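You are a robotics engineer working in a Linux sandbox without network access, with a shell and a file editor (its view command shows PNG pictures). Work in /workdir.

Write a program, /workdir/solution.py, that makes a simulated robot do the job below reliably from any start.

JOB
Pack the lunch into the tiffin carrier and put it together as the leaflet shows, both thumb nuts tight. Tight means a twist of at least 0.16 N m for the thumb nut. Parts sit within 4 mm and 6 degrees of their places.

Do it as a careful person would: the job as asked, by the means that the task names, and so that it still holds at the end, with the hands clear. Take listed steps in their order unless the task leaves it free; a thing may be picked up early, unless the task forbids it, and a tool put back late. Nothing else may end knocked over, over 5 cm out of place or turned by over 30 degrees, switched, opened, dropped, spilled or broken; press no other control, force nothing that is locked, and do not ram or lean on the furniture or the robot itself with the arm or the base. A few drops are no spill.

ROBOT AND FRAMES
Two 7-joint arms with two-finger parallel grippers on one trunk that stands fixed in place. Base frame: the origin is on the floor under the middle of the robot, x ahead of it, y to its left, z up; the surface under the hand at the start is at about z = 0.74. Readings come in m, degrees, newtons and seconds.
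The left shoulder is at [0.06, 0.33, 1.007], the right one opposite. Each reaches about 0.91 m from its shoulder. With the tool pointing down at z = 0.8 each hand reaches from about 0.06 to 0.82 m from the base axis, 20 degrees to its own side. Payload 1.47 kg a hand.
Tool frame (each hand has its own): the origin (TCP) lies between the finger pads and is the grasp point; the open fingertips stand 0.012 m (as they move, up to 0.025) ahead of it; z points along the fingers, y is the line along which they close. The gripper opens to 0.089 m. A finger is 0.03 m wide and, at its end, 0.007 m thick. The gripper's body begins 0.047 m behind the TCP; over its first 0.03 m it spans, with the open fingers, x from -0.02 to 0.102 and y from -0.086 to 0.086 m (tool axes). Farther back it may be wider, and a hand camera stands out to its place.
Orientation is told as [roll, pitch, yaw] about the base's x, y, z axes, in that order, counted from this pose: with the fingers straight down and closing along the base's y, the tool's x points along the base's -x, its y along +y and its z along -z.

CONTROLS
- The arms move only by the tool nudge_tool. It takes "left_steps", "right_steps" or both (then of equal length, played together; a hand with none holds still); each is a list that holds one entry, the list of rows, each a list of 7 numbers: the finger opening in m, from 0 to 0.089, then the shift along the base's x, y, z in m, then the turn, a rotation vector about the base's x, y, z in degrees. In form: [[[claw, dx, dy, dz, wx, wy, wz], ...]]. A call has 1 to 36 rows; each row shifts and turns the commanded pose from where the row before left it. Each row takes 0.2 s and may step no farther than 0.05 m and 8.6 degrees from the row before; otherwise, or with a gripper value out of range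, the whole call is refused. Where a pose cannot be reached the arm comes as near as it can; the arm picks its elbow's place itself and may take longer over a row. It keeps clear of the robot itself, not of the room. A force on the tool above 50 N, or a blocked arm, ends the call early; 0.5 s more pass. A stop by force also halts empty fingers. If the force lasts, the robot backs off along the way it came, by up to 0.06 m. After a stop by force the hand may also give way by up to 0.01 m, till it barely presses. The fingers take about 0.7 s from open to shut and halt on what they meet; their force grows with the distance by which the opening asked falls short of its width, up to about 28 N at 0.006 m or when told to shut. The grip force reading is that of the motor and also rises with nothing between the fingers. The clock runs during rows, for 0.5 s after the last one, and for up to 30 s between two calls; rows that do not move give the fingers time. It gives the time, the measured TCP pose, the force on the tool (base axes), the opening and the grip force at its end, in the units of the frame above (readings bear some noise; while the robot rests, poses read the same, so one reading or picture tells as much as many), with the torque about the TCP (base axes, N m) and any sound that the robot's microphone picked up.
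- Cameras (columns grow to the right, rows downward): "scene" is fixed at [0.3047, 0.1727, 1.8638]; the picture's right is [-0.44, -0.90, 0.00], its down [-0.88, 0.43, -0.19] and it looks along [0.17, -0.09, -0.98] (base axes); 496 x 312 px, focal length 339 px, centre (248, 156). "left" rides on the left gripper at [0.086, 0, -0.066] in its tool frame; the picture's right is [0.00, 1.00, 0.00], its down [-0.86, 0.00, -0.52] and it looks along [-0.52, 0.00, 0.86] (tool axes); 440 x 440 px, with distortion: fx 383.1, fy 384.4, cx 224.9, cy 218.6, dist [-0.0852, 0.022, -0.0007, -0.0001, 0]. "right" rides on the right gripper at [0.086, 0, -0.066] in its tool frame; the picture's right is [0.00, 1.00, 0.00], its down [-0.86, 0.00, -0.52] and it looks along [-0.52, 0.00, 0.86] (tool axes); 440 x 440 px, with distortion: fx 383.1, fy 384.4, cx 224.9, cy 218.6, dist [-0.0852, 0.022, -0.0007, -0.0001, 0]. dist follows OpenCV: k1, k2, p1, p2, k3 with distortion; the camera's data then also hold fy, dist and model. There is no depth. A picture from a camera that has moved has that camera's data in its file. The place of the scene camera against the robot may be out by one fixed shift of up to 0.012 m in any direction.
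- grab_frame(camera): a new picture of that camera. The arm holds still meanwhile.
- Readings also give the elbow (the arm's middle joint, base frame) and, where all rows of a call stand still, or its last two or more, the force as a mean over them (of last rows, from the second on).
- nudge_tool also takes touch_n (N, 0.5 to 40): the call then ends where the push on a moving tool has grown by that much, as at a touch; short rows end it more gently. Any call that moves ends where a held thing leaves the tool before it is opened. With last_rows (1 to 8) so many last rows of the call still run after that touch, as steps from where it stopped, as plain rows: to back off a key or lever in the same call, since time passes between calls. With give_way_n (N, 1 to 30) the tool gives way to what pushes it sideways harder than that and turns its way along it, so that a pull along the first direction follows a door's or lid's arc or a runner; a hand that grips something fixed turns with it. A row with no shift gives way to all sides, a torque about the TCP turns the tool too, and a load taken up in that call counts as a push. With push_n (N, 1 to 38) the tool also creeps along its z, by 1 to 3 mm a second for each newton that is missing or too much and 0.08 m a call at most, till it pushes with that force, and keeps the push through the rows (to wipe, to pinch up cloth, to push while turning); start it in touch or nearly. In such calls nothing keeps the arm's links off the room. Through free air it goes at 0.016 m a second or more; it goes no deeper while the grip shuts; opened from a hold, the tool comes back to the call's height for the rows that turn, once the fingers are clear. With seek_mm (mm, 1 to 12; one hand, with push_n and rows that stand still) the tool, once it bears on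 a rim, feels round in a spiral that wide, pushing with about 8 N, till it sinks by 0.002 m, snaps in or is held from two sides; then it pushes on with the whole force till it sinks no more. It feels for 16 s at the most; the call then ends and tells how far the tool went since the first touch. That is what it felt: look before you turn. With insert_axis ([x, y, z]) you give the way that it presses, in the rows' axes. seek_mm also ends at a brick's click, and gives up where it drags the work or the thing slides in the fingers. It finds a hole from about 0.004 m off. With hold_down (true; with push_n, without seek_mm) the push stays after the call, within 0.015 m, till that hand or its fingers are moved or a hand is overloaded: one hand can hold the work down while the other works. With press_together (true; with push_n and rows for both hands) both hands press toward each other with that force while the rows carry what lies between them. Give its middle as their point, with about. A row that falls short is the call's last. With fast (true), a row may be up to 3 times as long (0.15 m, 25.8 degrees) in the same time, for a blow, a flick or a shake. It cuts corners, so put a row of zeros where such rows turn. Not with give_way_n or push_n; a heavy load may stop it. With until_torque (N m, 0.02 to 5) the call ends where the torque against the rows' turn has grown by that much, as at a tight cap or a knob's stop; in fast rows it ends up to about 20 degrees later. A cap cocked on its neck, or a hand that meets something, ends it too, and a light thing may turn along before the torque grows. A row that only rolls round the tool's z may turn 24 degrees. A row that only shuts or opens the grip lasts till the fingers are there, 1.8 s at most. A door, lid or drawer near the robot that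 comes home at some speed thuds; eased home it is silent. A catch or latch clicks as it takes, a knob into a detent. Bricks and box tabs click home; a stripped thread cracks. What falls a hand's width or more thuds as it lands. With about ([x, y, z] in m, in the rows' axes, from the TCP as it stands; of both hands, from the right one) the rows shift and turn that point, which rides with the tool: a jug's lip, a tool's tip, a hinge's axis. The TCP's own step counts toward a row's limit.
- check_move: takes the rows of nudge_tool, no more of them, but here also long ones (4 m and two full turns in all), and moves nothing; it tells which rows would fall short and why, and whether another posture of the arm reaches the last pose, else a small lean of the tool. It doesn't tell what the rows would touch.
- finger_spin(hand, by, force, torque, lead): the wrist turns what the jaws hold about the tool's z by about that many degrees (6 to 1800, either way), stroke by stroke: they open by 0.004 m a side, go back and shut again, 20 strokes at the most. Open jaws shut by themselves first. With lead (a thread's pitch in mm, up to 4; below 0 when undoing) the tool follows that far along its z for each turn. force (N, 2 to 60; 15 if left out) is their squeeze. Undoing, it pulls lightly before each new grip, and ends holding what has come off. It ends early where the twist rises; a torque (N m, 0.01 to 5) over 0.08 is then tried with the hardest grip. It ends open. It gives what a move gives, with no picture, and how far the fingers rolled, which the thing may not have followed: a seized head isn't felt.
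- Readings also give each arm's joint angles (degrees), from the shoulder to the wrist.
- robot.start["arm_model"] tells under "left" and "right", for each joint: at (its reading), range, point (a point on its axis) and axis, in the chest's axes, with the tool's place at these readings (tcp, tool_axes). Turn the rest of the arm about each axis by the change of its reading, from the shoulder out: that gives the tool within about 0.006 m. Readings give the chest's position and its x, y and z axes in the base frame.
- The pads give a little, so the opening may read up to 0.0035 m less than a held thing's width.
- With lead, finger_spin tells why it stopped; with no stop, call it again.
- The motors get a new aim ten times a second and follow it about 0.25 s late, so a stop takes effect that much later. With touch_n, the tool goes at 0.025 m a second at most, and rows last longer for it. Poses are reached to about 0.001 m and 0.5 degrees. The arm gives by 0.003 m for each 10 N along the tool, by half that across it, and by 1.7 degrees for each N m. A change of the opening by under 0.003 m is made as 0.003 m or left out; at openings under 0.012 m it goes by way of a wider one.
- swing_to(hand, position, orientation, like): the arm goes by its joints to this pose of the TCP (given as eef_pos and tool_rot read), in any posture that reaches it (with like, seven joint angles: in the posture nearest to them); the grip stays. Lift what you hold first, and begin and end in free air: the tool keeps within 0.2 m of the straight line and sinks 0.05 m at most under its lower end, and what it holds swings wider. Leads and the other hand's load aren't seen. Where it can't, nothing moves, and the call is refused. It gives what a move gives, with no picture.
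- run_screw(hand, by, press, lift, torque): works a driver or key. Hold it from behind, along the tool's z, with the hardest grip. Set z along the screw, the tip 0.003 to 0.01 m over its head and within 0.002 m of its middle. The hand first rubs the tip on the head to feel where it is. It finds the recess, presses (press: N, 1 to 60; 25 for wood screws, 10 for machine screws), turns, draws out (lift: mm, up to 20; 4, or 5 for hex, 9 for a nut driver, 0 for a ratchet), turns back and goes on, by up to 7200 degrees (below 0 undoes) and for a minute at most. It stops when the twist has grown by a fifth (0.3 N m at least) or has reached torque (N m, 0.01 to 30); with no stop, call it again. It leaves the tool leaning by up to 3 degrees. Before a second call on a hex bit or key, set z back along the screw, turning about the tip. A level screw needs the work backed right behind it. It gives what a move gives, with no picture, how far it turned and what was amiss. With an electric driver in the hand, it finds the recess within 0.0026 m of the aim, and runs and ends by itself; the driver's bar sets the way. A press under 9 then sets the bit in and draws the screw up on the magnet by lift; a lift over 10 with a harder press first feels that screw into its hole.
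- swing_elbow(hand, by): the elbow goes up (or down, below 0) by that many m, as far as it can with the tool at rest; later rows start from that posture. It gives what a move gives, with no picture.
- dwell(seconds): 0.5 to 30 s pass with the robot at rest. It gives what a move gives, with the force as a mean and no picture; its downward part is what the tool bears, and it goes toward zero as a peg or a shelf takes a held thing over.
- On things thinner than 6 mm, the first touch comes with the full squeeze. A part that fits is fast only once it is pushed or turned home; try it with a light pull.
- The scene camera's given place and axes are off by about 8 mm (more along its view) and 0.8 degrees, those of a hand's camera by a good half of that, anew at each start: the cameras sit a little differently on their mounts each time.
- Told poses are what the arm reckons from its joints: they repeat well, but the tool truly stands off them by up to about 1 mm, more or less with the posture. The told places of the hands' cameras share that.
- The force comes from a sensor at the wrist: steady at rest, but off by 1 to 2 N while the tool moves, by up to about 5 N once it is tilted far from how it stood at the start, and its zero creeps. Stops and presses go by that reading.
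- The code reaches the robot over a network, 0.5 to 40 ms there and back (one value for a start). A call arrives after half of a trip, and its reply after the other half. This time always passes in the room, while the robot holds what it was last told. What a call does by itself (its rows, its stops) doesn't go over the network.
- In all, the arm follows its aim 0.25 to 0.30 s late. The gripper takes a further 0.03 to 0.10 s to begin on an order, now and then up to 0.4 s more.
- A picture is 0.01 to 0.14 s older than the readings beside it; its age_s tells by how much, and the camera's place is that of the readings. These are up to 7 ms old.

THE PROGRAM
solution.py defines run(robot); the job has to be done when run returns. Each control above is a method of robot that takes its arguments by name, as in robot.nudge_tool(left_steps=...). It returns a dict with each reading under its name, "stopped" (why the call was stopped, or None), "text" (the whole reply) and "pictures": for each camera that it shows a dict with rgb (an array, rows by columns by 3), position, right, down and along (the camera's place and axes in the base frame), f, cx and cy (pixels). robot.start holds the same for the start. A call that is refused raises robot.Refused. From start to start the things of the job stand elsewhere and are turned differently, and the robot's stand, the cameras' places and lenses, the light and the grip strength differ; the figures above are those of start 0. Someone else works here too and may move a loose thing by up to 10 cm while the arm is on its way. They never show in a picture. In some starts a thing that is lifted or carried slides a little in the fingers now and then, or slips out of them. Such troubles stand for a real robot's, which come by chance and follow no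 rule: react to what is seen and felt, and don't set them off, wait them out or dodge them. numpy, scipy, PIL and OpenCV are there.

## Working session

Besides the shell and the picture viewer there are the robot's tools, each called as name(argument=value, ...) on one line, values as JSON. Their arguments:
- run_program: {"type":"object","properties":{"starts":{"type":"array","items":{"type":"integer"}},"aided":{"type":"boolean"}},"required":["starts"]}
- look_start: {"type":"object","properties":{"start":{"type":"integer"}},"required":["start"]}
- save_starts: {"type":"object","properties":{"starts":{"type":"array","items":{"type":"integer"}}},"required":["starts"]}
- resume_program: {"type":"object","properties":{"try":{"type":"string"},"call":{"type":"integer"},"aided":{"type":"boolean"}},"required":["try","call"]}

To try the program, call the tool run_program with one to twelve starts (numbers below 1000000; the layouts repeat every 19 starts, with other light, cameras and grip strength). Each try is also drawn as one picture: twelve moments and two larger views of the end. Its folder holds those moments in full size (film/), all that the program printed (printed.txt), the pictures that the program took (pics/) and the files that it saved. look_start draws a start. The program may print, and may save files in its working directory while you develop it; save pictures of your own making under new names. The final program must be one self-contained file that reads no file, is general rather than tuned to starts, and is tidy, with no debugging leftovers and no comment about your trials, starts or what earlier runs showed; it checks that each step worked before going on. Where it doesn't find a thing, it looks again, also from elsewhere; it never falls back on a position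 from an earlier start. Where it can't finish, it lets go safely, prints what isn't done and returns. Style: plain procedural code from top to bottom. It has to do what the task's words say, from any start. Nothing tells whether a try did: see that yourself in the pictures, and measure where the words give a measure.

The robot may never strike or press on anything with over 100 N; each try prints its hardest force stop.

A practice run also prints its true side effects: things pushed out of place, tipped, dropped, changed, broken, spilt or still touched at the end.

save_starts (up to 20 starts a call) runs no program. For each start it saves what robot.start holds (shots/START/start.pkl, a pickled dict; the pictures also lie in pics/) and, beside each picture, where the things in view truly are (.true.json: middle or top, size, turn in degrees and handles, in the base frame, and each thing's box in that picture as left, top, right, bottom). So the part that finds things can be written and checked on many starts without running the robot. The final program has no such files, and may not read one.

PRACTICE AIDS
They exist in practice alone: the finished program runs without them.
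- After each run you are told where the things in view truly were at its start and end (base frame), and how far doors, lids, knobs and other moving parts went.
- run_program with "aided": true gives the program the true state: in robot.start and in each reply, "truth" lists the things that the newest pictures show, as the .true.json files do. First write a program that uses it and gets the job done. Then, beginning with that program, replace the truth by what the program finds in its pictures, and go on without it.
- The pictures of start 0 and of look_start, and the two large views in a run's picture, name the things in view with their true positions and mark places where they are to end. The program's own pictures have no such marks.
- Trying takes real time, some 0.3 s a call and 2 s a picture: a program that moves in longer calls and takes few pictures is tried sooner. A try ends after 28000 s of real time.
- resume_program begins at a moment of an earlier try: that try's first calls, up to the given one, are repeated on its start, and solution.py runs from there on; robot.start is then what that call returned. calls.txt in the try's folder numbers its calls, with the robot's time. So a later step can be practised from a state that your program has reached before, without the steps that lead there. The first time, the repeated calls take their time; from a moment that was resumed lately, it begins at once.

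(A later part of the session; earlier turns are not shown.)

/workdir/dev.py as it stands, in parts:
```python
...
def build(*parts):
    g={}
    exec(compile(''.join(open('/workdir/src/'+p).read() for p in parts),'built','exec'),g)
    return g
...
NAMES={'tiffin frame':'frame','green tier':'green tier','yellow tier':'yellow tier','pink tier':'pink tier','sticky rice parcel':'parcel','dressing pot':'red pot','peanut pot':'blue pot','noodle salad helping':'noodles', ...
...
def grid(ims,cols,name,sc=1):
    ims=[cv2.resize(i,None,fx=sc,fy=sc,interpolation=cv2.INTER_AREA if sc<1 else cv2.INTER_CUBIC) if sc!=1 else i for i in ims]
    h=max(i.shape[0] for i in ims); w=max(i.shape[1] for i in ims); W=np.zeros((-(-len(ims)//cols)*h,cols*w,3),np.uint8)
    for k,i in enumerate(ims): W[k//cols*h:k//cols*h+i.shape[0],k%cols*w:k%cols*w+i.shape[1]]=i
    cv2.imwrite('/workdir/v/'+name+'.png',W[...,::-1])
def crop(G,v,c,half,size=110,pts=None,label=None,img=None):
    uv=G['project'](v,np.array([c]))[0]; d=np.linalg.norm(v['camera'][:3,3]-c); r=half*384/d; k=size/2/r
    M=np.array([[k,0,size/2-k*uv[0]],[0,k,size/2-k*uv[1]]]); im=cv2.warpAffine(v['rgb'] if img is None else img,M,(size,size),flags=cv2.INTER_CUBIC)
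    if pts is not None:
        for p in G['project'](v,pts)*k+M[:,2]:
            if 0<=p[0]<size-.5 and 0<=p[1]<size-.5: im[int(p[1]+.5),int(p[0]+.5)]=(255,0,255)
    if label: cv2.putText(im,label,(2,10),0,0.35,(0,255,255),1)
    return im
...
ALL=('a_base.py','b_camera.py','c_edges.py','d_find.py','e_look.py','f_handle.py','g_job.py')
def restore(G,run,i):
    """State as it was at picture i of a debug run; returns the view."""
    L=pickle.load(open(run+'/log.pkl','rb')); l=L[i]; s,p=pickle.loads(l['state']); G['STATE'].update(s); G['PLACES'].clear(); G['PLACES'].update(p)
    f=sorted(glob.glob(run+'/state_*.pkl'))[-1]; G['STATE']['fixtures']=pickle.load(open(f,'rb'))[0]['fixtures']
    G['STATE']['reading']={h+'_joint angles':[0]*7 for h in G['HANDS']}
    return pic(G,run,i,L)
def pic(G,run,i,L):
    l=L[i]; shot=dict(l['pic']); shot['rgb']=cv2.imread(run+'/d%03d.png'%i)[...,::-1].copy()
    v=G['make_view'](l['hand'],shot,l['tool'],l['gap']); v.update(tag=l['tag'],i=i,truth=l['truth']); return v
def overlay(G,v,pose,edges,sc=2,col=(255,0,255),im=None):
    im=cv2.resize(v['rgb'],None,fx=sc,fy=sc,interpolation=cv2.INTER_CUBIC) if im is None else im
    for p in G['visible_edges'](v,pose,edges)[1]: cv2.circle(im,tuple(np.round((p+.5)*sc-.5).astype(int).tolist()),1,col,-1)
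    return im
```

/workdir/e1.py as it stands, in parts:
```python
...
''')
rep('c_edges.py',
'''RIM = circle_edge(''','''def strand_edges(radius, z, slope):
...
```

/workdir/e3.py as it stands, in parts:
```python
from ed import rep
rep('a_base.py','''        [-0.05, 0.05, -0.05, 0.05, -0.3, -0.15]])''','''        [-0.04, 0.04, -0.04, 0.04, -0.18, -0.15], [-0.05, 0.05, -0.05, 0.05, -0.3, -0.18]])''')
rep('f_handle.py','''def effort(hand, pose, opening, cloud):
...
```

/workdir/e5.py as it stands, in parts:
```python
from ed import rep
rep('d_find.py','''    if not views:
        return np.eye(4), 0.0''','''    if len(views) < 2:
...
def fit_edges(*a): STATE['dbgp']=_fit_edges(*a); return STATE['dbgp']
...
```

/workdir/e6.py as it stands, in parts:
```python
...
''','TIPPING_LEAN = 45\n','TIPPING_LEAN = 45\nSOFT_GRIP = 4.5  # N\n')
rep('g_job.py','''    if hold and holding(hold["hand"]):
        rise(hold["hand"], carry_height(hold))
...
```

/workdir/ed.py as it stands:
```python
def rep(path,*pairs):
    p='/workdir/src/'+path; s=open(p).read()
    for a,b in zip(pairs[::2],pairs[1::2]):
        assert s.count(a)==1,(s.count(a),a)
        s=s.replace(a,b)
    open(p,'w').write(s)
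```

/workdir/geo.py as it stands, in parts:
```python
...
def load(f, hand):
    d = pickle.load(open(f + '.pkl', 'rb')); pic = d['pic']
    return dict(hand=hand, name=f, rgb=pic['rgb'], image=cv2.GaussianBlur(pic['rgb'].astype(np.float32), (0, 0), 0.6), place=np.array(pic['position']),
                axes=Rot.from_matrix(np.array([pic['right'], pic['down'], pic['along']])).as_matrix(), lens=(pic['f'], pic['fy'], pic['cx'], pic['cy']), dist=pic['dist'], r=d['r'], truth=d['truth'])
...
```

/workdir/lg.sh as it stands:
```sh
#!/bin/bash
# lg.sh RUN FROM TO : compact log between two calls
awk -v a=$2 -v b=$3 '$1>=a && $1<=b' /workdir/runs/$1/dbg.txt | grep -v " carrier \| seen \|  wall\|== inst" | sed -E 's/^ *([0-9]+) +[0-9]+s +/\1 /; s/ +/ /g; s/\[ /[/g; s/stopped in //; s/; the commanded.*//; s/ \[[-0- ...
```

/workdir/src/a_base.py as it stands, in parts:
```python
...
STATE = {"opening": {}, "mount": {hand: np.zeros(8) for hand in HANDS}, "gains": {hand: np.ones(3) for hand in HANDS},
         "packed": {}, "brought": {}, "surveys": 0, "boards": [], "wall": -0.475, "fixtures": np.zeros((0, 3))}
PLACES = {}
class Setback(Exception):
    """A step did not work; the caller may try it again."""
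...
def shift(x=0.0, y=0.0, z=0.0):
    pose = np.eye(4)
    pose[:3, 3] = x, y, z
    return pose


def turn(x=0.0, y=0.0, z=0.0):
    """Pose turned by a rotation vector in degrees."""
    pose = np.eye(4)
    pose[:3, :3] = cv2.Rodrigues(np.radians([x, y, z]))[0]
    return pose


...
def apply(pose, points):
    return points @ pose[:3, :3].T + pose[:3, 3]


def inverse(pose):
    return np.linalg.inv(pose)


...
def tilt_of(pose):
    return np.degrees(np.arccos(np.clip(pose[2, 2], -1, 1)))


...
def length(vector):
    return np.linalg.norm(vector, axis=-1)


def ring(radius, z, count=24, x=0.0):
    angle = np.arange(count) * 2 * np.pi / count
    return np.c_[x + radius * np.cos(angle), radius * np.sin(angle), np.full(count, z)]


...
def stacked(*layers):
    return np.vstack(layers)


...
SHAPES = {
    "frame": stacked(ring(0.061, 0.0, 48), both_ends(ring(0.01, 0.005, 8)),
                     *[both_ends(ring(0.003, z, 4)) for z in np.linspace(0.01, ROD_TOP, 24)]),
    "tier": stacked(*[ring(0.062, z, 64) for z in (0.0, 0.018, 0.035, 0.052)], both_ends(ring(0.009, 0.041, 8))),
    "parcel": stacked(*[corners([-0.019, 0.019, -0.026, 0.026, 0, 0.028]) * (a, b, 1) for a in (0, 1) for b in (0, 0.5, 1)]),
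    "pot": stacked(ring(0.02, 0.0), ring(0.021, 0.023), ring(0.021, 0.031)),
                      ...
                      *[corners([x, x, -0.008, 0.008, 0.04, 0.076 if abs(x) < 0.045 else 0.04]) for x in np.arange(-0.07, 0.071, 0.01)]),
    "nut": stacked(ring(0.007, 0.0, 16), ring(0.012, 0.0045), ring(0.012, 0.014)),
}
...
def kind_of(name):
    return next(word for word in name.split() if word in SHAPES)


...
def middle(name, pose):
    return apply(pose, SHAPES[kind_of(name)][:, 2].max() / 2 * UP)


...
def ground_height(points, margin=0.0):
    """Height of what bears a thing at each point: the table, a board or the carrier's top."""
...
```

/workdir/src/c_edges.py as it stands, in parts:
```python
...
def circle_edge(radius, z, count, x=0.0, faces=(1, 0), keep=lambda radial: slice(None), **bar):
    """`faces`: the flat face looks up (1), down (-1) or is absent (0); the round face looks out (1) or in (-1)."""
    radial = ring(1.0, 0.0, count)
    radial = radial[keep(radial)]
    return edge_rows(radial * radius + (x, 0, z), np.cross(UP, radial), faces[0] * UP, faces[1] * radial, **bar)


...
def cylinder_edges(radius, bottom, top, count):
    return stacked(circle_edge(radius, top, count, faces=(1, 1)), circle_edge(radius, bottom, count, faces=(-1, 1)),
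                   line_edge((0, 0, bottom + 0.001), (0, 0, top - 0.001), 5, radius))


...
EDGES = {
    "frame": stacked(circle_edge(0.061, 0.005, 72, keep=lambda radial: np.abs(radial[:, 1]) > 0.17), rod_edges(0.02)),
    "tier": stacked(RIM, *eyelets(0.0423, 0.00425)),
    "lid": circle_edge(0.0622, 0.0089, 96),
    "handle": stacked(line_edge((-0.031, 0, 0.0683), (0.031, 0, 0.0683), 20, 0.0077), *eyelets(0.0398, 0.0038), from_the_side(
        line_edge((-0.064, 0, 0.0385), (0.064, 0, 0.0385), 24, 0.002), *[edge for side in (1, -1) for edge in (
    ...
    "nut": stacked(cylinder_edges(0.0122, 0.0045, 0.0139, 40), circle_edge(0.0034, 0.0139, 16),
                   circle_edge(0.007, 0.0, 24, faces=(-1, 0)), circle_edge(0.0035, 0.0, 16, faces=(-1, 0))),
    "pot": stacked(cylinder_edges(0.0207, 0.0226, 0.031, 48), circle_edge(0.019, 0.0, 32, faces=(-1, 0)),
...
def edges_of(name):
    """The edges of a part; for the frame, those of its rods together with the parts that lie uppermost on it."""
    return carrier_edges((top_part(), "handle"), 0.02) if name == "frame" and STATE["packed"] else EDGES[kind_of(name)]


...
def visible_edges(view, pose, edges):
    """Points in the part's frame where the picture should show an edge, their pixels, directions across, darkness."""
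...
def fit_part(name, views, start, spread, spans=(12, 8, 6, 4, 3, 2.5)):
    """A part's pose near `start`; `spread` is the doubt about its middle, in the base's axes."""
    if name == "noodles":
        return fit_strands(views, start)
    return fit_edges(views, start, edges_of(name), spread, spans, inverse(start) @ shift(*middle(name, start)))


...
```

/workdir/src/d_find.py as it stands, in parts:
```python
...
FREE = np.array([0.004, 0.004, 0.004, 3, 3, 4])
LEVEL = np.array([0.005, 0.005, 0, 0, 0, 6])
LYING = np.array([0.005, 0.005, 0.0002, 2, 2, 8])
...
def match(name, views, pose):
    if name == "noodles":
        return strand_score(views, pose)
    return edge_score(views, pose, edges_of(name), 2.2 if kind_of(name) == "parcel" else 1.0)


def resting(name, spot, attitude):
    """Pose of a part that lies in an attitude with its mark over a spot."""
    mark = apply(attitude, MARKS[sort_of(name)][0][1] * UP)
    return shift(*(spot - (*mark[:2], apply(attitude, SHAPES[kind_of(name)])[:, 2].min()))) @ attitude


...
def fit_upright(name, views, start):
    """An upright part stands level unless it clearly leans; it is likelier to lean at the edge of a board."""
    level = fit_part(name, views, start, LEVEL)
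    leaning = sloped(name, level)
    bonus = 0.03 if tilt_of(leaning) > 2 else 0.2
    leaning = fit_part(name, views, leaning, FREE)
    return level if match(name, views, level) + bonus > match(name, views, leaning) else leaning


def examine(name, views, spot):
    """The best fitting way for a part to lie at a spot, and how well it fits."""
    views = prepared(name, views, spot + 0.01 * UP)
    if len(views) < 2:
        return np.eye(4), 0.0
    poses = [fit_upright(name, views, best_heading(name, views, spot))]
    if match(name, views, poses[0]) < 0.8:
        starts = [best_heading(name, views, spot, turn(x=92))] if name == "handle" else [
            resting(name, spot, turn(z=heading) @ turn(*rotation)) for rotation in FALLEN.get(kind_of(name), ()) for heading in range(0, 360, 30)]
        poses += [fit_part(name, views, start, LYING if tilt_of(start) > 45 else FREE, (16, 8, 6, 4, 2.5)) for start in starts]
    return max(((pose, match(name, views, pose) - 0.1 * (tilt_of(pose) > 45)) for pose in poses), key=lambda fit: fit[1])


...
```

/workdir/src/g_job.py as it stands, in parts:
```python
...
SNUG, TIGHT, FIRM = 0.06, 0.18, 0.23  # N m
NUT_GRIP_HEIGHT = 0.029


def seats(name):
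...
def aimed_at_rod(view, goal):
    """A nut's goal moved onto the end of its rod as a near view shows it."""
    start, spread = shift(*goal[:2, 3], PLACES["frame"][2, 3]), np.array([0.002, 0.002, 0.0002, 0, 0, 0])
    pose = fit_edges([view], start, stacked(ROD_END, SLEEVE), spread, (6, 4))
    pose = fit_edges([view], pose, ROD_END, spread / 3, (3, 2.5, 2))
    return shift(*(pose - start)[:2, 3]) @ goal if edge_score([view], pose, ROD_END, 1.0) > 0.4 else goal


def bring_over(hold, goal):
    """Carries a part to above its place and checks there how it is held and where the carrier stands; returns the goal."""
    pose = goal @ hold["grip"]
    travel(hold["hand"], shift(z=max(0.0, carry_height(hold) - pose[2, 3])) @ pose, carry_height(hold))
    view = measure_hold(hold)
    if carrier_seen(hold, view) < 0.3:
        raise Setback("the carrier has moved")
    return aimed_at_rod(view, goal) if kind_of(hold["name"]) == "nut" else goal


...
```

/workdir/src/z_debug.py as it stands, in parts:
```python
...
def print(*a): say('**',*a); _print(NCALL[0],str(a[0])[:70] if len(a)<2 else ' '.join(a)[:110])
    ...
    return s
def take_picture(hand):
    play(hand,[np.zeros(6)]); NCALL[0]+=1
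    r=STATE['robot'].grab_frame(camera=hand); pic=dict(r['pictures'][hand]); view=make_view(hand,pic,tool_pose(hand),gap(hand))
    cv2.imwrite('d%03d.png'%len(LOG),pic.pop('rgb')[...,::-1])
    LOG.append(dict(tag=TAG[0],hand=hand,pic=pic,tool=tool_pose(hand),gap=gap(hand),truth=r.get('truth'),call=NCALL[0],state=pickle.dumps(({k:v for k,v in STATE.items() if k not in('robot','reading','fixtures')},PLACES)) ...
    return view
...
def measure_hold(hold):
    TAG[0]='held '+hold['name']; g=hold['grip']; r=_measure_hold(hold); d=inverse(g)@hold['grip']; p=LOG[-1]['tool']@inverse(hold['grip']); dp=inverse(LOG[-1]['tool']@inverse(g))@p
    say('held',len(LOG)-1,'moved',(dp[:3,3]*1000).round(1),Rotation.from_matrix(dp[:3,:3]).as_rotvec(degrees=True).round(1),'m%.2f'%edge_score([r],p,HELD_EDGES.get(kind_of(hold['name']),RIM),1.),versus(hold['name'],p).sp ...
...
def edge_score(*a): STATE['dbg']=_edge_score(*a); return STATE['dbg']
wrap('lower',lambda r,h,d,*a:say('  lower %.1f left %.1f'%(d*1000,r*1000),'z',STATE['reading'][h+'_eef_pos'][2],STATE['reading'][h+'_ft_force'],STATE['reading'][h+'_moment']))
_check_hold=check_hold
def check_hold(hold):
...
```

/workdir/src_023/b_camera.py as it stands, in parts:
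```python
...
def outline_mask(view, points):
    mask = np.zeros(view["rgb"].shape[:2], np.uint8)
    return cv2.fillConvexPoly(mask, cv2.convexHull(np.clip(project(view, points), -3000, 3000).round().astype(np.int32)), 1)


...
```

```bash
cd /workdir && cat > t21.py <<'EOF'
from dev import *
G=build(*ALL); globals().update({k:v for k,v in G.items() if not k.startswith('__') and k not in('grid',)})
ims=[]
for run in sorted(glob.glob('runs/01[67]_*')+glob.glob('runs/02[3-9]_*')):
    if not os.path.exists(run+'/log.pkl'): continue
    L=pickle.load(open(run+'/log.pkl','rb'))
    for i,l in enumerate(L):
        if not l['truth'] or not l['tag'].startswith('look nut') or (i+1<len(L) and L[i+1]['tag']==l['tag']): continue
        n=l['tag'][5:]; idx=[i-1,i]
        s,p=pickle.loads(l['state']); STATE.update(s); PLACES.clear(); PLACES.update(p); c=middle(n,p[n])
        T=[t for j in idx for t in L[j]['truth'] if NAMES.get(t['name'])=='nut']
        if not T: continue
        t=min(T,key=lambda t:length(c-t['centre']))
        if length(c-t['centre'])>.05: continue
        V=[pic(G,run,j,L) for j in idx]; c=np.array(t['centre']); spot=np.r_[c[:2],ground_height(c[None])[0]]
        up=fit_part(n,V,resting(n,spot,np.eye(4)),LEVEL); dn=fit_part(n,V,resting(n,spot,turn(x=180)),LEVEL); fr=fit_part(n,V,up,FREE)
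        print(run[5:],i,t['tilt'],'up %.2f dn %.2f free %.2f z%.1f'%(match(n,V,up),match(n,V,dn),match(n,V,fr),(fr[2,3]-spot[2])*1e3),'d',[round(length(v['camera'][:3,3]-c),2) for v in V])
        if t['tilt']>100 or len(ims)<4: ims+=[crop(G,v,c,0.022,150,None,'%d'%t['tilt']) for v in V]
run='runs/029_start8'
for i in (318,349,377,401):
    v=restore(G,run,i); ims.append(crop(G,v,apply(v['tool'],np.array([0,0,0.02])),0.022,150))
grid(ims,8,'a')
EOF
python t21.py
```

```text
016_start4 34 0 up 0.97 dn 0.47 free 0.97 z-0.3 d [np.float64(0.36), np.float64(0.36)]
017_start0 158 0 up 0.91 dn 0.53 free 0.93 z-0.7 d [np.float64(0.39), np.float64(0.39)]
017_start0 165 0 up 0.89 dn 0.42 free 0.89 z0.1 d [np.float64(0.35), np.float64(0.34)]
017_start0 179 0 up 0.89 dn 0.47 free 0.89 z0.3 d [np.float64(0.35), np.float64(0.35)]
017_start1 145 0 up 0.84 dn 0.50 free 0.93 z0.5 d [np.float64(0.35), np.float64(0.36)]
017_start1 152 0 up 0.88 dn 0.44 free 0.88 z-0.3 d [np.float64(0.35), np.float64(0.35)]
017_start1 176 0 up 0.89 dn 0.42 free 0.87 z0.2 d [np.float64(0.36), np.float64(0.36)]
017_start3 140 0 up 0.88 dn 0.43 free 0.89 z-0.4 d [np.float64(0.35), np.float64(0.35)]
017_start3 147 0 up 0.92 dn 0.42 free 0.92 z0.1 d [np.float64(0.34), np.float64(0.34)]
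017_start4 34 0 up 0.96 dn 0.45 free 0.97 z-0.1 d [np.float64(0.36), np.float64(0.36)]
017_start4 186 0 up 0.96 dn 0.44 free 0.96 z0.1 d [np.float64(0.36), np.float64(0.36)]
017_start6 218 0 up 0.86 dn 0.34 free 0.88 z0.5 d [np.float64(0.34), np.float64(0.34)]
017_start7 151 0 up 0.91 dn 0.36 free 0.92 z0.3 d [np.float64(0.35), np.float64(0.35)]
017_start7 170 0 up 0.92 dn 0.33 free 0.92 z0.7 d [np.float64(0.35), np.float64(0.35)]
017_start7 177 0 up 0.93 dn 0.37 free 0.93 z0.0 d [np.float64(0.34), np.float64(0.34)]
017_start7 187 0 up 0.93 dn 0.54 free 0.99 z-1.5 d [np.float64(0.36), np.float64(0.36)]
023_start12 384 0 up 0.95 dn 0.46 free 1.00 z-0.1 d [np.float64(0.35), np.float64(0.34)]
023_start12 403 0 up 0.92 dn 0.52 free 0.99 z1.8 d [np.float64(0.34), np.float64(0.38)]
023_start12 410 0 up 0.98 dn 0.44 free 0.97 z0.2 d [np.float64(0.35), np.float64(0.35)]
023_start12 420 0 up 0.99 dn 0.48 free 0.99 z0.2 d [np.float64(0.35), np.float64(0.35)]
023_start12 459 180 up 0.66 dn 0.88 free 0.85 z-3.7 d [np.float64(0.35), np.float64(0.35)]
023_start12 466 90 up 0.44 dn 0.42 free 0.54 z4.8 d [np.float64(0.35), np.float64(0.35)]
023_start12 471 90 up 0.44 dn 0.40 free 0.46 z2.0 d [np.float64(0.34), np.float64(0.34)]
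023_start12 478 0 up 0.95 dn 0.41 free 0.95 z-0.6 d [np.float64(0.35), np.float64(0.35)]
023_start4 34 0 up 0.97 dn 0.41 free 0.97 z-0.2 d [np.float64(0.36), np.float64(0.36)]
023_start4 87 180 up 0.66 dn 0.85 free 0.87 z-3.5 d [np.float64(0.36), np.float64(0.36)]
028_start11 74 0 up 0.95 dn 0.66 free 0.94 z-0.9 d [np.float64(0.35), np.float64(0.38)]
028_start11 82 0 up 0.91 dn 0.44 free 0.90 z0.1 d [np.float64(0.34), np.float64(0.34)]
028_start11 93 0 up 0.95 dn 0.48 free 0.95 z0.3 d [np.float64(0.35), np.float64(0.35)]
029_start10 157 0 up 0.89 dn 0.36 free 0.89 z-0.3 d [np.float64(0.35), np.float64(0.35)]
029_start10 168 0 up 0.92 dn 0.41 free 0.91 z-0.4 d [np.float64(0.35), np.float64(0.35)]
029_start2 149 0 up 0.90 dn 0.41 free 0.90 z0.0 d [np.float64(0.36), np.float64(0.36)]
029_start2 160 0 up 0.89 dn 0.38 free 0.89 z-0.1 d [np.float64(0.36), np.float64(0.36)]
029_start2 168 0 up 0.89 dn 0.43 free 0.91 z0.0 d [np.float64(0.34), np.float64(0.34)]
029_start4 35 0 up 0.95 dn 0.47 free 0.97 z-0.2 d [np.float64(0.36), np.float64(0.36)]
029_start4 184 0 up 0.95 dn 0.53 free 0.95 z0.6 d [np.float64(0.38), np.float64(0.38)]
029_start4 192 0 up 0.99 dn 0.38 free 0.99 z-0.2 d [np.float64(0.34), np.float64(0.34)]
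029_start4 203 0 up 0.93 dn 0.48 free 0.93 z-0.6 d [np.float64(0.36), np.float64(0.36)]
029_start5 149 0 up 0.94 dn 0.51 free 0.94 z-0.1 d [np.float64(0.39), np.float64(0.39)]
029_start5 157 0 up 0.93 dn 0.45 free 0.93 z0.5 d [np.float64(0.34), np.float64(0.34)]
029_start5 172 0 up 0.92 dn 0.54 free 0.96 z-0.3 d [np.float64(0.39), np.float64(0.35)]
029_start5 180 0 up 0.90 dn 0.43 free 0.91 z-0.2 d [np.float64(0.34), np.float64(0.34)]
029_start8 269 0 up 0.89 dn 0.42 free 0.88 z0.0 d [np.float64(0.35), np.float64(0.35)]
029_start8 277 0 up 0.87 dn 0.46 free 0.88 z0.2 d [np.float64(0.34), np.float64(0.34)]
029_start8 315 0 up 0.88 dn 0.43 free 0.89 z0.0 d [np.float64(0.34), np.float64(0.34)]
029_start8 326 0 up 0.98 dn 0.45 free 0.97 z0.4 d [np.float64(0.35), np.float64(0.35)]
029_start8 346 180 up 0.83 dn 0.79 free 0.96 z-4.2 d [np.float64(0.38), np.float64(0.35)]
029_start8 374 180 up 0.59 dn 0.83 free 0.86 z-4.4 d [np.float64(0.34), np.float64(0.34)]
029_start8 398 180 up 0.64 dn 0.85 free 0.86 z-4.4 d [np.float64(0.34), np.float64(0.34)]
029_start9 172 0 up 0.95 dn 0.42 free 0.94 z-0.1 d [np.float64(0.34), np.float64(0.34)]
029_start9 183 0 up 0.96 dn 0.43 free 0.96 z0.1 d [np.float64(0.33), np.float64(0.33)]
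```

View /workdir/v/a.png

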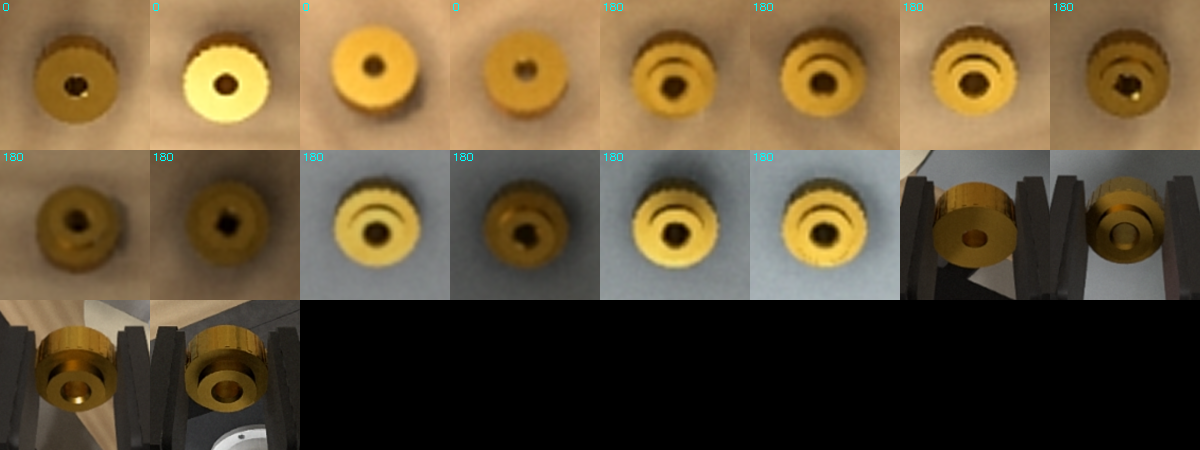

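```bash
cd /workdir && cat > t22.py <<'EOF'
from dev import *
G=build(*ALL); globals().update({k:v for k,v in G.items() if not k.startswith('__') and k not in('grid',)})
out={}
for run in sorted(glob.glob('runs/02[3-9]_*')):
    if not os.path.exists(run+'/log.pkl'): continue
    L=pickle.load(open(run+'/log.pkl','rb'))
    for i,l in enumerate(L):
        if not l['truth'] or not l['tag'].startswith('held nut'): continue
        s,p=pickle.loads(l['state']); STATE.update(s); PLACES.clear(); PLACES.update(p); hold=s['hold']; v=pic(G,run,i,L)
        T=[t for t in l['truth'] if NAMES.get(t['name'])=='nut']
        if not T or tilt_of(hold['part'])>45: continue
        t=min(T,key=lambda t:length(v['tool'][:3,3]-t['centre']))
        G['check_hold']=lambda h:0; G['take_picture']=lambda h:v; measure_hold(hold); P=v['tool']@inverse(hold['grip'])
        sc=[edge_score([v],fit_edges([v],q,EDGES['nut'],FREE/4,(6,4,3)),EDGES['nut'],1.) for q in (P,P@shift(z=0.0184)@turn(x=180))]
        s2=[edge_score([v],q,EDGES['nut'],2.) for q in (P,P@shift(z=0.0184)@turn(x=180))]
        out.setdefault(t['tilt']>90,[]).append('%.2f/%.2f(%.2f/%.2f)'%(*sc,*s2))
for k,o in out.items(): print(k,' '.join(o))
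EOF
python t22.py
```

```text
Traceback (most recent call last):
  File "/workdir/t22.py", line 11, in <module>
    if not T or tilt_of(hold['part'])>45: continue
                        ~~~~^^^^^^^^
TypeError: 'NoneType' object is not subscriptable
```

```bash
cd /workdir && sed -i "s/if not T or tilt_of/if not T or not hold or tilt_of/" t22.py && python t22.py
```

```text
False 0.94/0.49(0.98/0.58) 0.94/0.54(0.96/0.60) 0.96/0.56(1.00/0.64) 0.91/0.56(1.00/0.64) 0.93/0.56(0.96/0.60) 0.86/0.56(0.94/0.61) 0.90/0.51(0.94/0.56) 0.94/0.53(0.94/0.57) 0.92/0.53(0.94/0.57) 0.98/0.53(1.00/0.58) 0.82/0.41(0.86/0.49) 0.98/0.55(0.98/0.61) 1.00/0.57(1.00/0.63) 0.78/0.51(0.94/0.54) 0.90/0.51(0.96/0.59) 0.94/0.55(0.96/0.60) 0.94/0.50(0.98/0.56) 0.92/0.53(0.96/0.60) 0.92/0.49(0.94/0.58) 1.00/0.52(1.00/0.61) 0.96/0.54(0.98/0.59) 0.96/0.51(0.96/0.59) 0.87/0.51(0.98/0.55) 1.00/0.57(1.00/0.63) 0.84/0.44(0.84/0.53) 0.96/0.54(0.96/0.58) 0.94/0.50(0.96/0.58) 0.96/0.55(0.96/0.59) 0.96/0.49(0.96/0.57) 0.96/0.53(0.96/0.60) 0.94/0.49(0.96/0.58) 0.94/0.48(0.96/0.57) 0.96/0.54(0.96/0.59) 0.88/0.45(0.92/0.56) 0.94/0.51(0.94/0.58) 0.96/0.54(0.96/0.58) 0.90/0.46(0.94/0.57) 0.92/0.46(0.96/0.57) 0.93/0.50(0.96/0.58) 0.94/0.50(0.94/0.58) 0.96/0.58(0.96/0.60) 0.94/0.50(0.98/0.62) 0.98/0.53(0.98/0.67)
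True 0.68/0.59(0.75/0.68) 0.58/0.61(0.70/0.66) 0.75/0.55(0.82/0.65) 0.63/0.56(0.68/0.65) 0.59/0.62(0.70/0.68)
```

```bash
cd /workdir && cat > t23.py <<'EOF'
from dev import *
G=build(*ALL); globals().update({k:v for k,v in G.items() if not k.startswith('__') and k not in('grid',)})
run='runs/029_start8'; ims=[]
for i in (318,349,377,401):
    v=restore(G,run,i); hold=STATE['hold']; G['check_hold']=lambda h:0; G['take_picture']=lambda h:v; measure_hold(hold); P=v['tool']@inverse(hold['grip'])
    q=P if i==318 else fit_edges([v],P@shift(z=0.0184)@turn(x=180),EDGES['nut'],FREE/4,(6,4,3))
    ims.append(crop(G,v,apply(P,np.array([0,0,0.009])),0.017,300,apply(q,visible_edges(v,q,EDGES['nut'])[0])))
grid(ims,4,'a')
EOF
python t23.py
```

```text
(no output)
```

View /workdir/v/a.png

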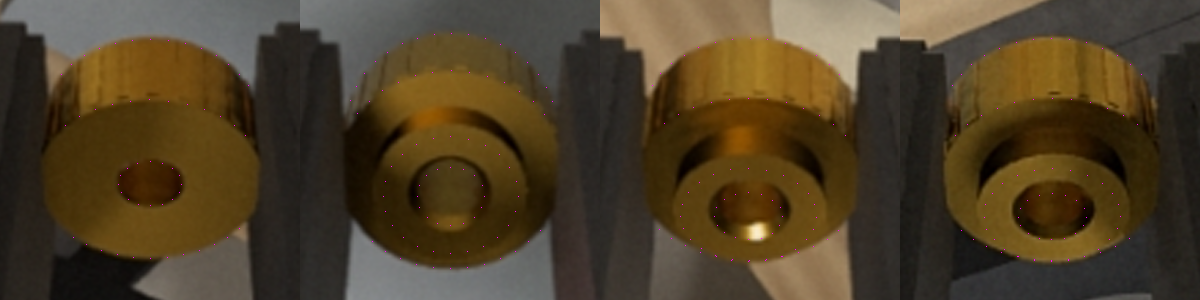

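```bash
cd /workdir && cat > t23.py <<'EOF'
from dev import *
import itertools
G=build(*ALL); globals().update({k:v for k,v in G.items() if not k.startswith('__') and k not in('grid',)})
run='runs/029_start8'; D=[]
for i in (349,377,401):
    v=restore(G,run,i); hold=STATE['hold']; G['check_hold']=lambda h:0; G['take_picture']=lambda h:v; measure_hold(hold); D.append((v,v['tool']@inverse(hold['grip'])@shift(z=0.0184)@turn(x=180)))
R=[]
for rc,rh,z in itertools.product((0.0075,0.0078,0.008,0.0083),(0.0039,0.0042,0.0045),(-0.0005,0,0.0005,0.001)):
    E=stacked(cylinder_edges(0.0122, 0.0045, 0.0139, 40), circle_edge(0.0034, 0.0139, 16),circle_edge(rc, z, 24, faces=(-1, 0)), circle_edge(rh, z, 16, faces=(-1, 0)))
    s=[edge_score([v],fit_edges([v],P,E,FREE/4,(6,4,3)),E,1.) for v,P in D]; R.append((round(sum(s),2),rc,rh,z,np.round(s,2).tolist()))
for r in sorted(R)[-6:]: print(r)
EOF
python t23.py
```

```text
(np.float64(2.49), 0.0083, 0.0045, 0.0005, [0.84, 0.82, 0.82])
(np.float64(2.51), 0.008, 0.0042, 0.001, [0.81, 0.79, 0.9])
(np.float64(2.56), 0.0078, 0.0042, 0.0005, [0.82, 0.86, 0.88])
(np.float64(2.56), 0.008, 0.0045, 0.0005, [0.84, 0.86, 0.86])
(np.float64(2.58), 0.008, 0.0045, 0.001, [0.85, 0.82, 0.91])
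(np.float64(2.64), 0.008, 0.0042, 0.0005, [0.85, 0.9, 0.88])
```

```bash
cd /workdir && python - <<'EOF'
from ed import rep
rep('c_edges.py','circle_edge(0.007, 0.0, 24, faces=(-1, 0)), circle_edge(0.0035, 0.0, 16, faces=(-1, 0))),','circle_edge(0.008, 0.0004, 24, faces=(-1, 0)), circle_edge(0.0042, 0.0004, 16, faces=(-1, 0))),')
rep('a_base.py','"nut": stacked(ring(0.007, 0.0, 16)','"nut": stacked(ring(0.008, 0.0, 16)')
rep('d_find.py','''    leaning = fit_part(name, views, leaning, FREE)
''','''    leaning = fit_part(name, views, leaning, LYING if kind_of(name) == "nut" else FREE)
''','''    if match(name, views, poses[0]) < 0.8:
''','''    if kind_of(name) == "nut":  # looks much the same upside down
        poses.append(fit_part(name, views, resting(name, spot, turn(x=180)), LEVEL))
    if max(match(name, views, pose) for pose in poses) < 0.8:
''','''match(name, views, pose) - 0.1 * (tilt_of(pose) > 45))''','''match(name, views, pose) - 0.1 * (45 < tilt_of(pose) < 179.9))''')
rep('g_job.py','''def bring_over(hold, goal):''','''def upside_down(hold, view):
    """True if a held nut shows its collar on top."""
    pose = view["tool"] @ inverse(hold["grip"])
    upright, overturned = (match("nut", [view], fit_part("nut", [view], start, FREE / 4, (6, 4, 3))) for start in (pose, pose @ NUT_FLIP))
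    return overturned > upright


def bring_over(hold, goal):''','''    return aimed_at_rod(view, goal) if kind_of(hold["name"]) == "nut" else goal
''','''    if kind_of(hold["name"]) != "nut":
        return goal
    if upside_down(hold, view):
        raise Setback(f"the {hold['name']} is upside down")
    return aimed_at_rod(view, goal)
''','''NUT_GRIP_HEIGHT = 0.029
''','''NUT_GRIP_HEIGHT = 0.029
NUT_FLIP = shift(z=0.0184) @ turn(x=180)  # turns a nut over and leaves its wheel in place
''')
EOF
python t22.py | cut -c1-400; python t21.py | awk '$3>0 || $7>0.55' | cut -c1-60;  python t_reg.py nut
```

```text
False 0.94/0.51(0.98/0.53) 0.94/0.53(0.96/0.62) 0.96/0.54(1.00/0.64) 0.91/0.47(1.00/0.54) 0.93/0.56(0.96/0.60) 0.86/0.53(0.94/0.60) 0.90/0.45(0.94/0.59) 0.94/0.49(0.94/0.58) 0.92/0.48(0.94/0.57) 0.98/0.52(1.00/0.62) 0.82/0.42(0.86/0.51) 0.98/0.56(0.98/0.60) 1.00/0.56(1.00/0.61) 0.78/0.47(0.94/0.54) 0.90/0.48(0.96/0.56) 0.94/0.49(0.96/0.59) 0.94/0.47(0.98/0.50) 0.92/0.47(0.96/0.60) 0.92/0.49(0.94/0
True 0.68/0.83(0.75/0.81) 0.58/0.90(0.70/0.96) 0.75/0.83(0.82/0.85) 0.63/0.88(0.68/0.90) 0.59/0.87(0.70/0.96)
023_start12 459 180 up 0.66 dn 0.87 free 0.85 z-3.7 d [np.fl
023_start12 466 90 up 0.44 dn 0.45 free 0.54 z4.8 d [np.floa
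023_start12 471 90 up 0.44 dn 0.40 free 0.46 z2.0 d [np.floa
023_start4 87 180 up 0.66 dn 0.82 free 0.87 z-3.5 d [np.floa
028_start11 74 0 up 0.95 dn 0.62 free 0.94 z-0.9 d [np.float
029_start8 346 180 up 0.83 dn 0.72 free 0.96 z-4.2 d [np.flo
029_start8 374 180 up 0.59 dn 0.81 free 0.86 z-4.4 d [np.flo
029_start8 398 180 up 0.64 dn 0.87 free 0.86 z-4.4 d [np.flo
023_start12 471 nut 2 True [-3.7 -0.3 -0. ] y0 t89/90 m0.75
029_start8 346 nut 2 True [-1.4 -0.3  0. ] y0 t0/180 m0.83
nut 51 xy [0.5 1.3] yaw [0. 0.] m [0.75 0.81 0.92]
```

```bash
cd /workdir && ./lg.sh 029_start8 230 330 | cut -c1-150; echo; ./lg.sh 029_start8 930 1260 | cut -c1-170; grep -n "wall" runs/029_start8/dbg.txt | head -3; sed -n 976,990p runs/029_start8/calls.txt | cut -c1-250
```

```text
237 confirm green tier m0.90 fit [0.4 -0.7 -0.4] -0 t0 seat [0.1 0.9 0. ] y0.0 t0/0
253 look right parcel 1 at [0.321 -0.183 0.754] err [-0.9 -0.6 -5. ] y-0.4 t0/19
269 look left parcel 1 at [0.323 -0.181 0.758] err [0.7 0.6 -1.3] y-0.4 t12/19
269 ** Setback: there is no way to take the parcel 1.
313 survey parcel 1 [-2. 0. -5.] 0 19
328 look right parcel 1 at [0.321 -0.182 0.759] err [-1. -0.3 0.1] y-0.5 t3/19

942 look right noodles at [0.501 0.005 0.765] err [0.1 -0.2 0. ] y-3.0 t0/0
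950 near noodles True 185 m0.99 d0.4
966 take right noodles move True c1.01 at [0.502 0.004 0.765] err [0.6 -0.5 0. ] y0.8 t0/0 gap 0.0499 3.8
970 held 186 moved [0. 0. 0.] [0. -0. -0.] m0.00 [0.9 -0.2 0.4] y-0.0 t0/0
974 lower 25.0 left 0.1 z 0.7787
981 put noodles [0.4 -0.046 0.751]
982 stop swing_to stopped (right hand): the arm was blocked (forearm on something outside)
982 ** Setback: the right arm did not arrive: stopped (right hand): the arm was blocked (forearm on something outside)
987 stop swing_to stopped (right hand): the arm was blocked (forearm on something outside)
987 ** Setback: the right arm did not arrive: stopped (right hand): the arm was blocked (forearm on something outside)
1048 look left noodles at [0.4 -0.046 0.765] err [-0.4 -1.3 0. ] y0.1 t0/0
1056 near noodles False 206 m0.04 d5.4
1056 take left noodles fit False c0.05 at [0.4 -0.047 0.765] err [0. -2.1 0. ] y0.4 t0/0 gap 0.0703 0.1
1074 look left noodles at [0.393 -0.112 0.765] err [0.2 -2.4 0. ] y1.6 t0/0
1082 near noodles True 213 m1.19 d0.4
1096 take left noodles fit True c0.04 at [0.393 -0.112 0.765] err [-0.3 -1.7 0. ] y3.2 t0/0 gap 0.0504 4.5
1099 held 214 moved [0. -0. 0.] [-0. 0. -0.] m0.08 [1.6 -0.7 6.1] y-0.1 t0/1
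1108 lower 72.6 left 9.6 z 0.8868
1123 confirm noodles m1.02 fit [-2.5 -0.3 0. ] -1 t0 seat [1.6 -1. 0. ] y-0.0 t0/0
1139 look right lid at [0.51 -0.18 0.764] err [0.2 -0. 0.5] y0.0 t0/0
1147 near lid True 224 m1.00 d0.3
1161 take right lid fit True c0.00 at [0.51 -0.18 0.764] err [0.1 -0.1 0.5] y0.0 t0/0 gap 0.0209 28.0
1164 held 225 moved [0.5 -0.1 -1.3] [0.2 0.7 0. ] m0.91 [0.2 -0.4 -0.7] y0.0 t1/0
1168 held 226 moved [-0.1 -0.1 0.3] [0.1 -0.4 0. ] m0.92 [0.3 0.1 -0. ] y0.0 t0/1
1178 lower 28.0 left 2.8 z 0.7888
1185 put lid [0.48 -0.078 0.75 ]
1239 confirm lid m0.94 fit [-0.9 -0.2 -3.5] -0 t0 seat [-14.9 222.4 137.5] y0.0 t0/0
1255 look left lid at [0.48 -0.078 0.764] err [0.4 0. 0.5] y0.0 t0/0
5: 121  140s   wall -0.482 missing []
31: 313  401s   wall -0.482 missing []
80: 666  860s   wall -0.482 missing []
976 1264.4 s nudge_tool
977 1266.0 s nudge_tool
978 1267.1 s nudge_tool
979 1268.5 s nudge_tool
980 1269.8 s nudge_tool
981 1271.2 s nudge_tool
982 1272.5 s swing_to
983 1274.2 s nudge_tool
984 1275.2 s nudge_tool
985 1276.2 s nudge_tool
986 1277.1 s nudge_tool
987 1279.0 s swing_to
988 1279.9 s nudge_tool
989 1280.9 s nudge_tool
990 1281.8 s nudge_tool
```

```bash
cd /workdir && for r in runs/029_* runs/023_* runs/028*; do [ -f $r/dbg.txt ] && echo $r $(grep -B1 " seen " $r/dbg.txt | grep " seen " | awk '{print $NF}'); done; grep -c . runs/029_start8/dbg.txt; grep "\*\*" runs/029_start8/dbg.txt | cut -c1-100
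cat > t24.py <<'EOF'
from dev import *
G=build(*ALL); globals().update({k:v for k,v in G.items() if not k.startswith('__') and k not in('grid',)})
run='runs/029_start8'; ims=[]; L=pickle.load(open(run+'/log.pkl','rb'))
for i in [i for i,l in enumerate(L) if l['tag']=='held lid'][:4]:
    v=restore(G,run,i); print(i,L[i]['call'],len(visible_edges(v,PLACES['frame'],edges_of('frame'))[0]))
    if STATE['hold']:
        hid=outline_mask(v, apply(v["tool"] @ inverse(STATE['hold']["grip"]), SHAPES['lid'])); v['free']=v['free']&(hid==0)
    ims.append(overlay(G,v,PLACES['frame'],edges_of('frame'),1))
grid(ims[:3],3,'a')
EOF
python t24.py
```

```text
runs/029_start10 0.48 0.87 0.85 0.74 0.87 0.84 0.70 0.86 0.49 0.95 0.91 0.58
runs/029_start2 0.86 0.71 0.86 0.82 0.86 0.62 0.69 0.72 0.50 0.75 0.69 0.57
runs/029_start4 0.84 0.85 0.73 0.73 0.83 0.63 0.63 0.81 0.68 1.00 0.63 0.75
runs/029_start5 0.83 0.83 0.80 0.77 0.82 0.66 0.84 0.84 0.51 0.97 0.82 0.77
runs/029_start8 0.92 0.80 0.79 0.69 0.84 0.86 0.84 0.69 0.79 0.18 0.67 0.81 0.74 0.74 0.80 0.78
runs/029_start9 0.81 0.77 0.75 0.67 0.86 0.86 0.77 0.91 0.51 1.00 0.76 0.82
runs/023_start11 0.83 0.90 0.74 0.74 0.87 0.86 0.64
runs/023_start12 0.71 0.88 0.79 0.68 0.86 0.86 0.57 0.72 0.83 1.00 0.72 0.83
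runs/023_start15 0.88 0.81 0.77 0.68 0.89
runs/023_start2 0.90
runs/023_start4 0.69 0.85 0.85 0.76
runs/023_start6 0.77
runs/028_start11 0.82 1.00 0.35 0.77
320
 269  356s ** Setback: there is no way to take the parcel 1.
 622  817s ** Setback: the red pot does not sit at its place.
 982 1272s ** Setback: the right arm did not arrive: stopped (right hand): the arm was blocked (fore
 987 1279s ** Setback: the right arm did not arrive: stopped (right hand): the arm was blocked (fore
1164 1502s ** Setback: the carrier has moved.
1614 1998s ** Setback: the nut 1 does not go onto the rods.
1806 2377s ** Setback: the nut 2 slipped out of the fingers.
1938 2527s ** Setback: the nut 2 slipped out of the fingers.
2047 2651s ** Setback: the nut did not come tight: the jaws are shut, and hold nothing.
2178 2932s ** Setback: the nut 2 does not sit at its place.
2253 3020s ** Setback: the nut 2 is not where it was.
2323 3103s ** Setback: the nut 2 is not where it was.
2399 3197s ** Setback: the nut 2 is not where it was.
2486 3294s ** Setback: the nut 2 is not where it was.
2486 3294s ** Not done (gave up after 8 attempts): nut 2, tightening the nuts
225 1164 279
226 1168 0
250 1276 220
```

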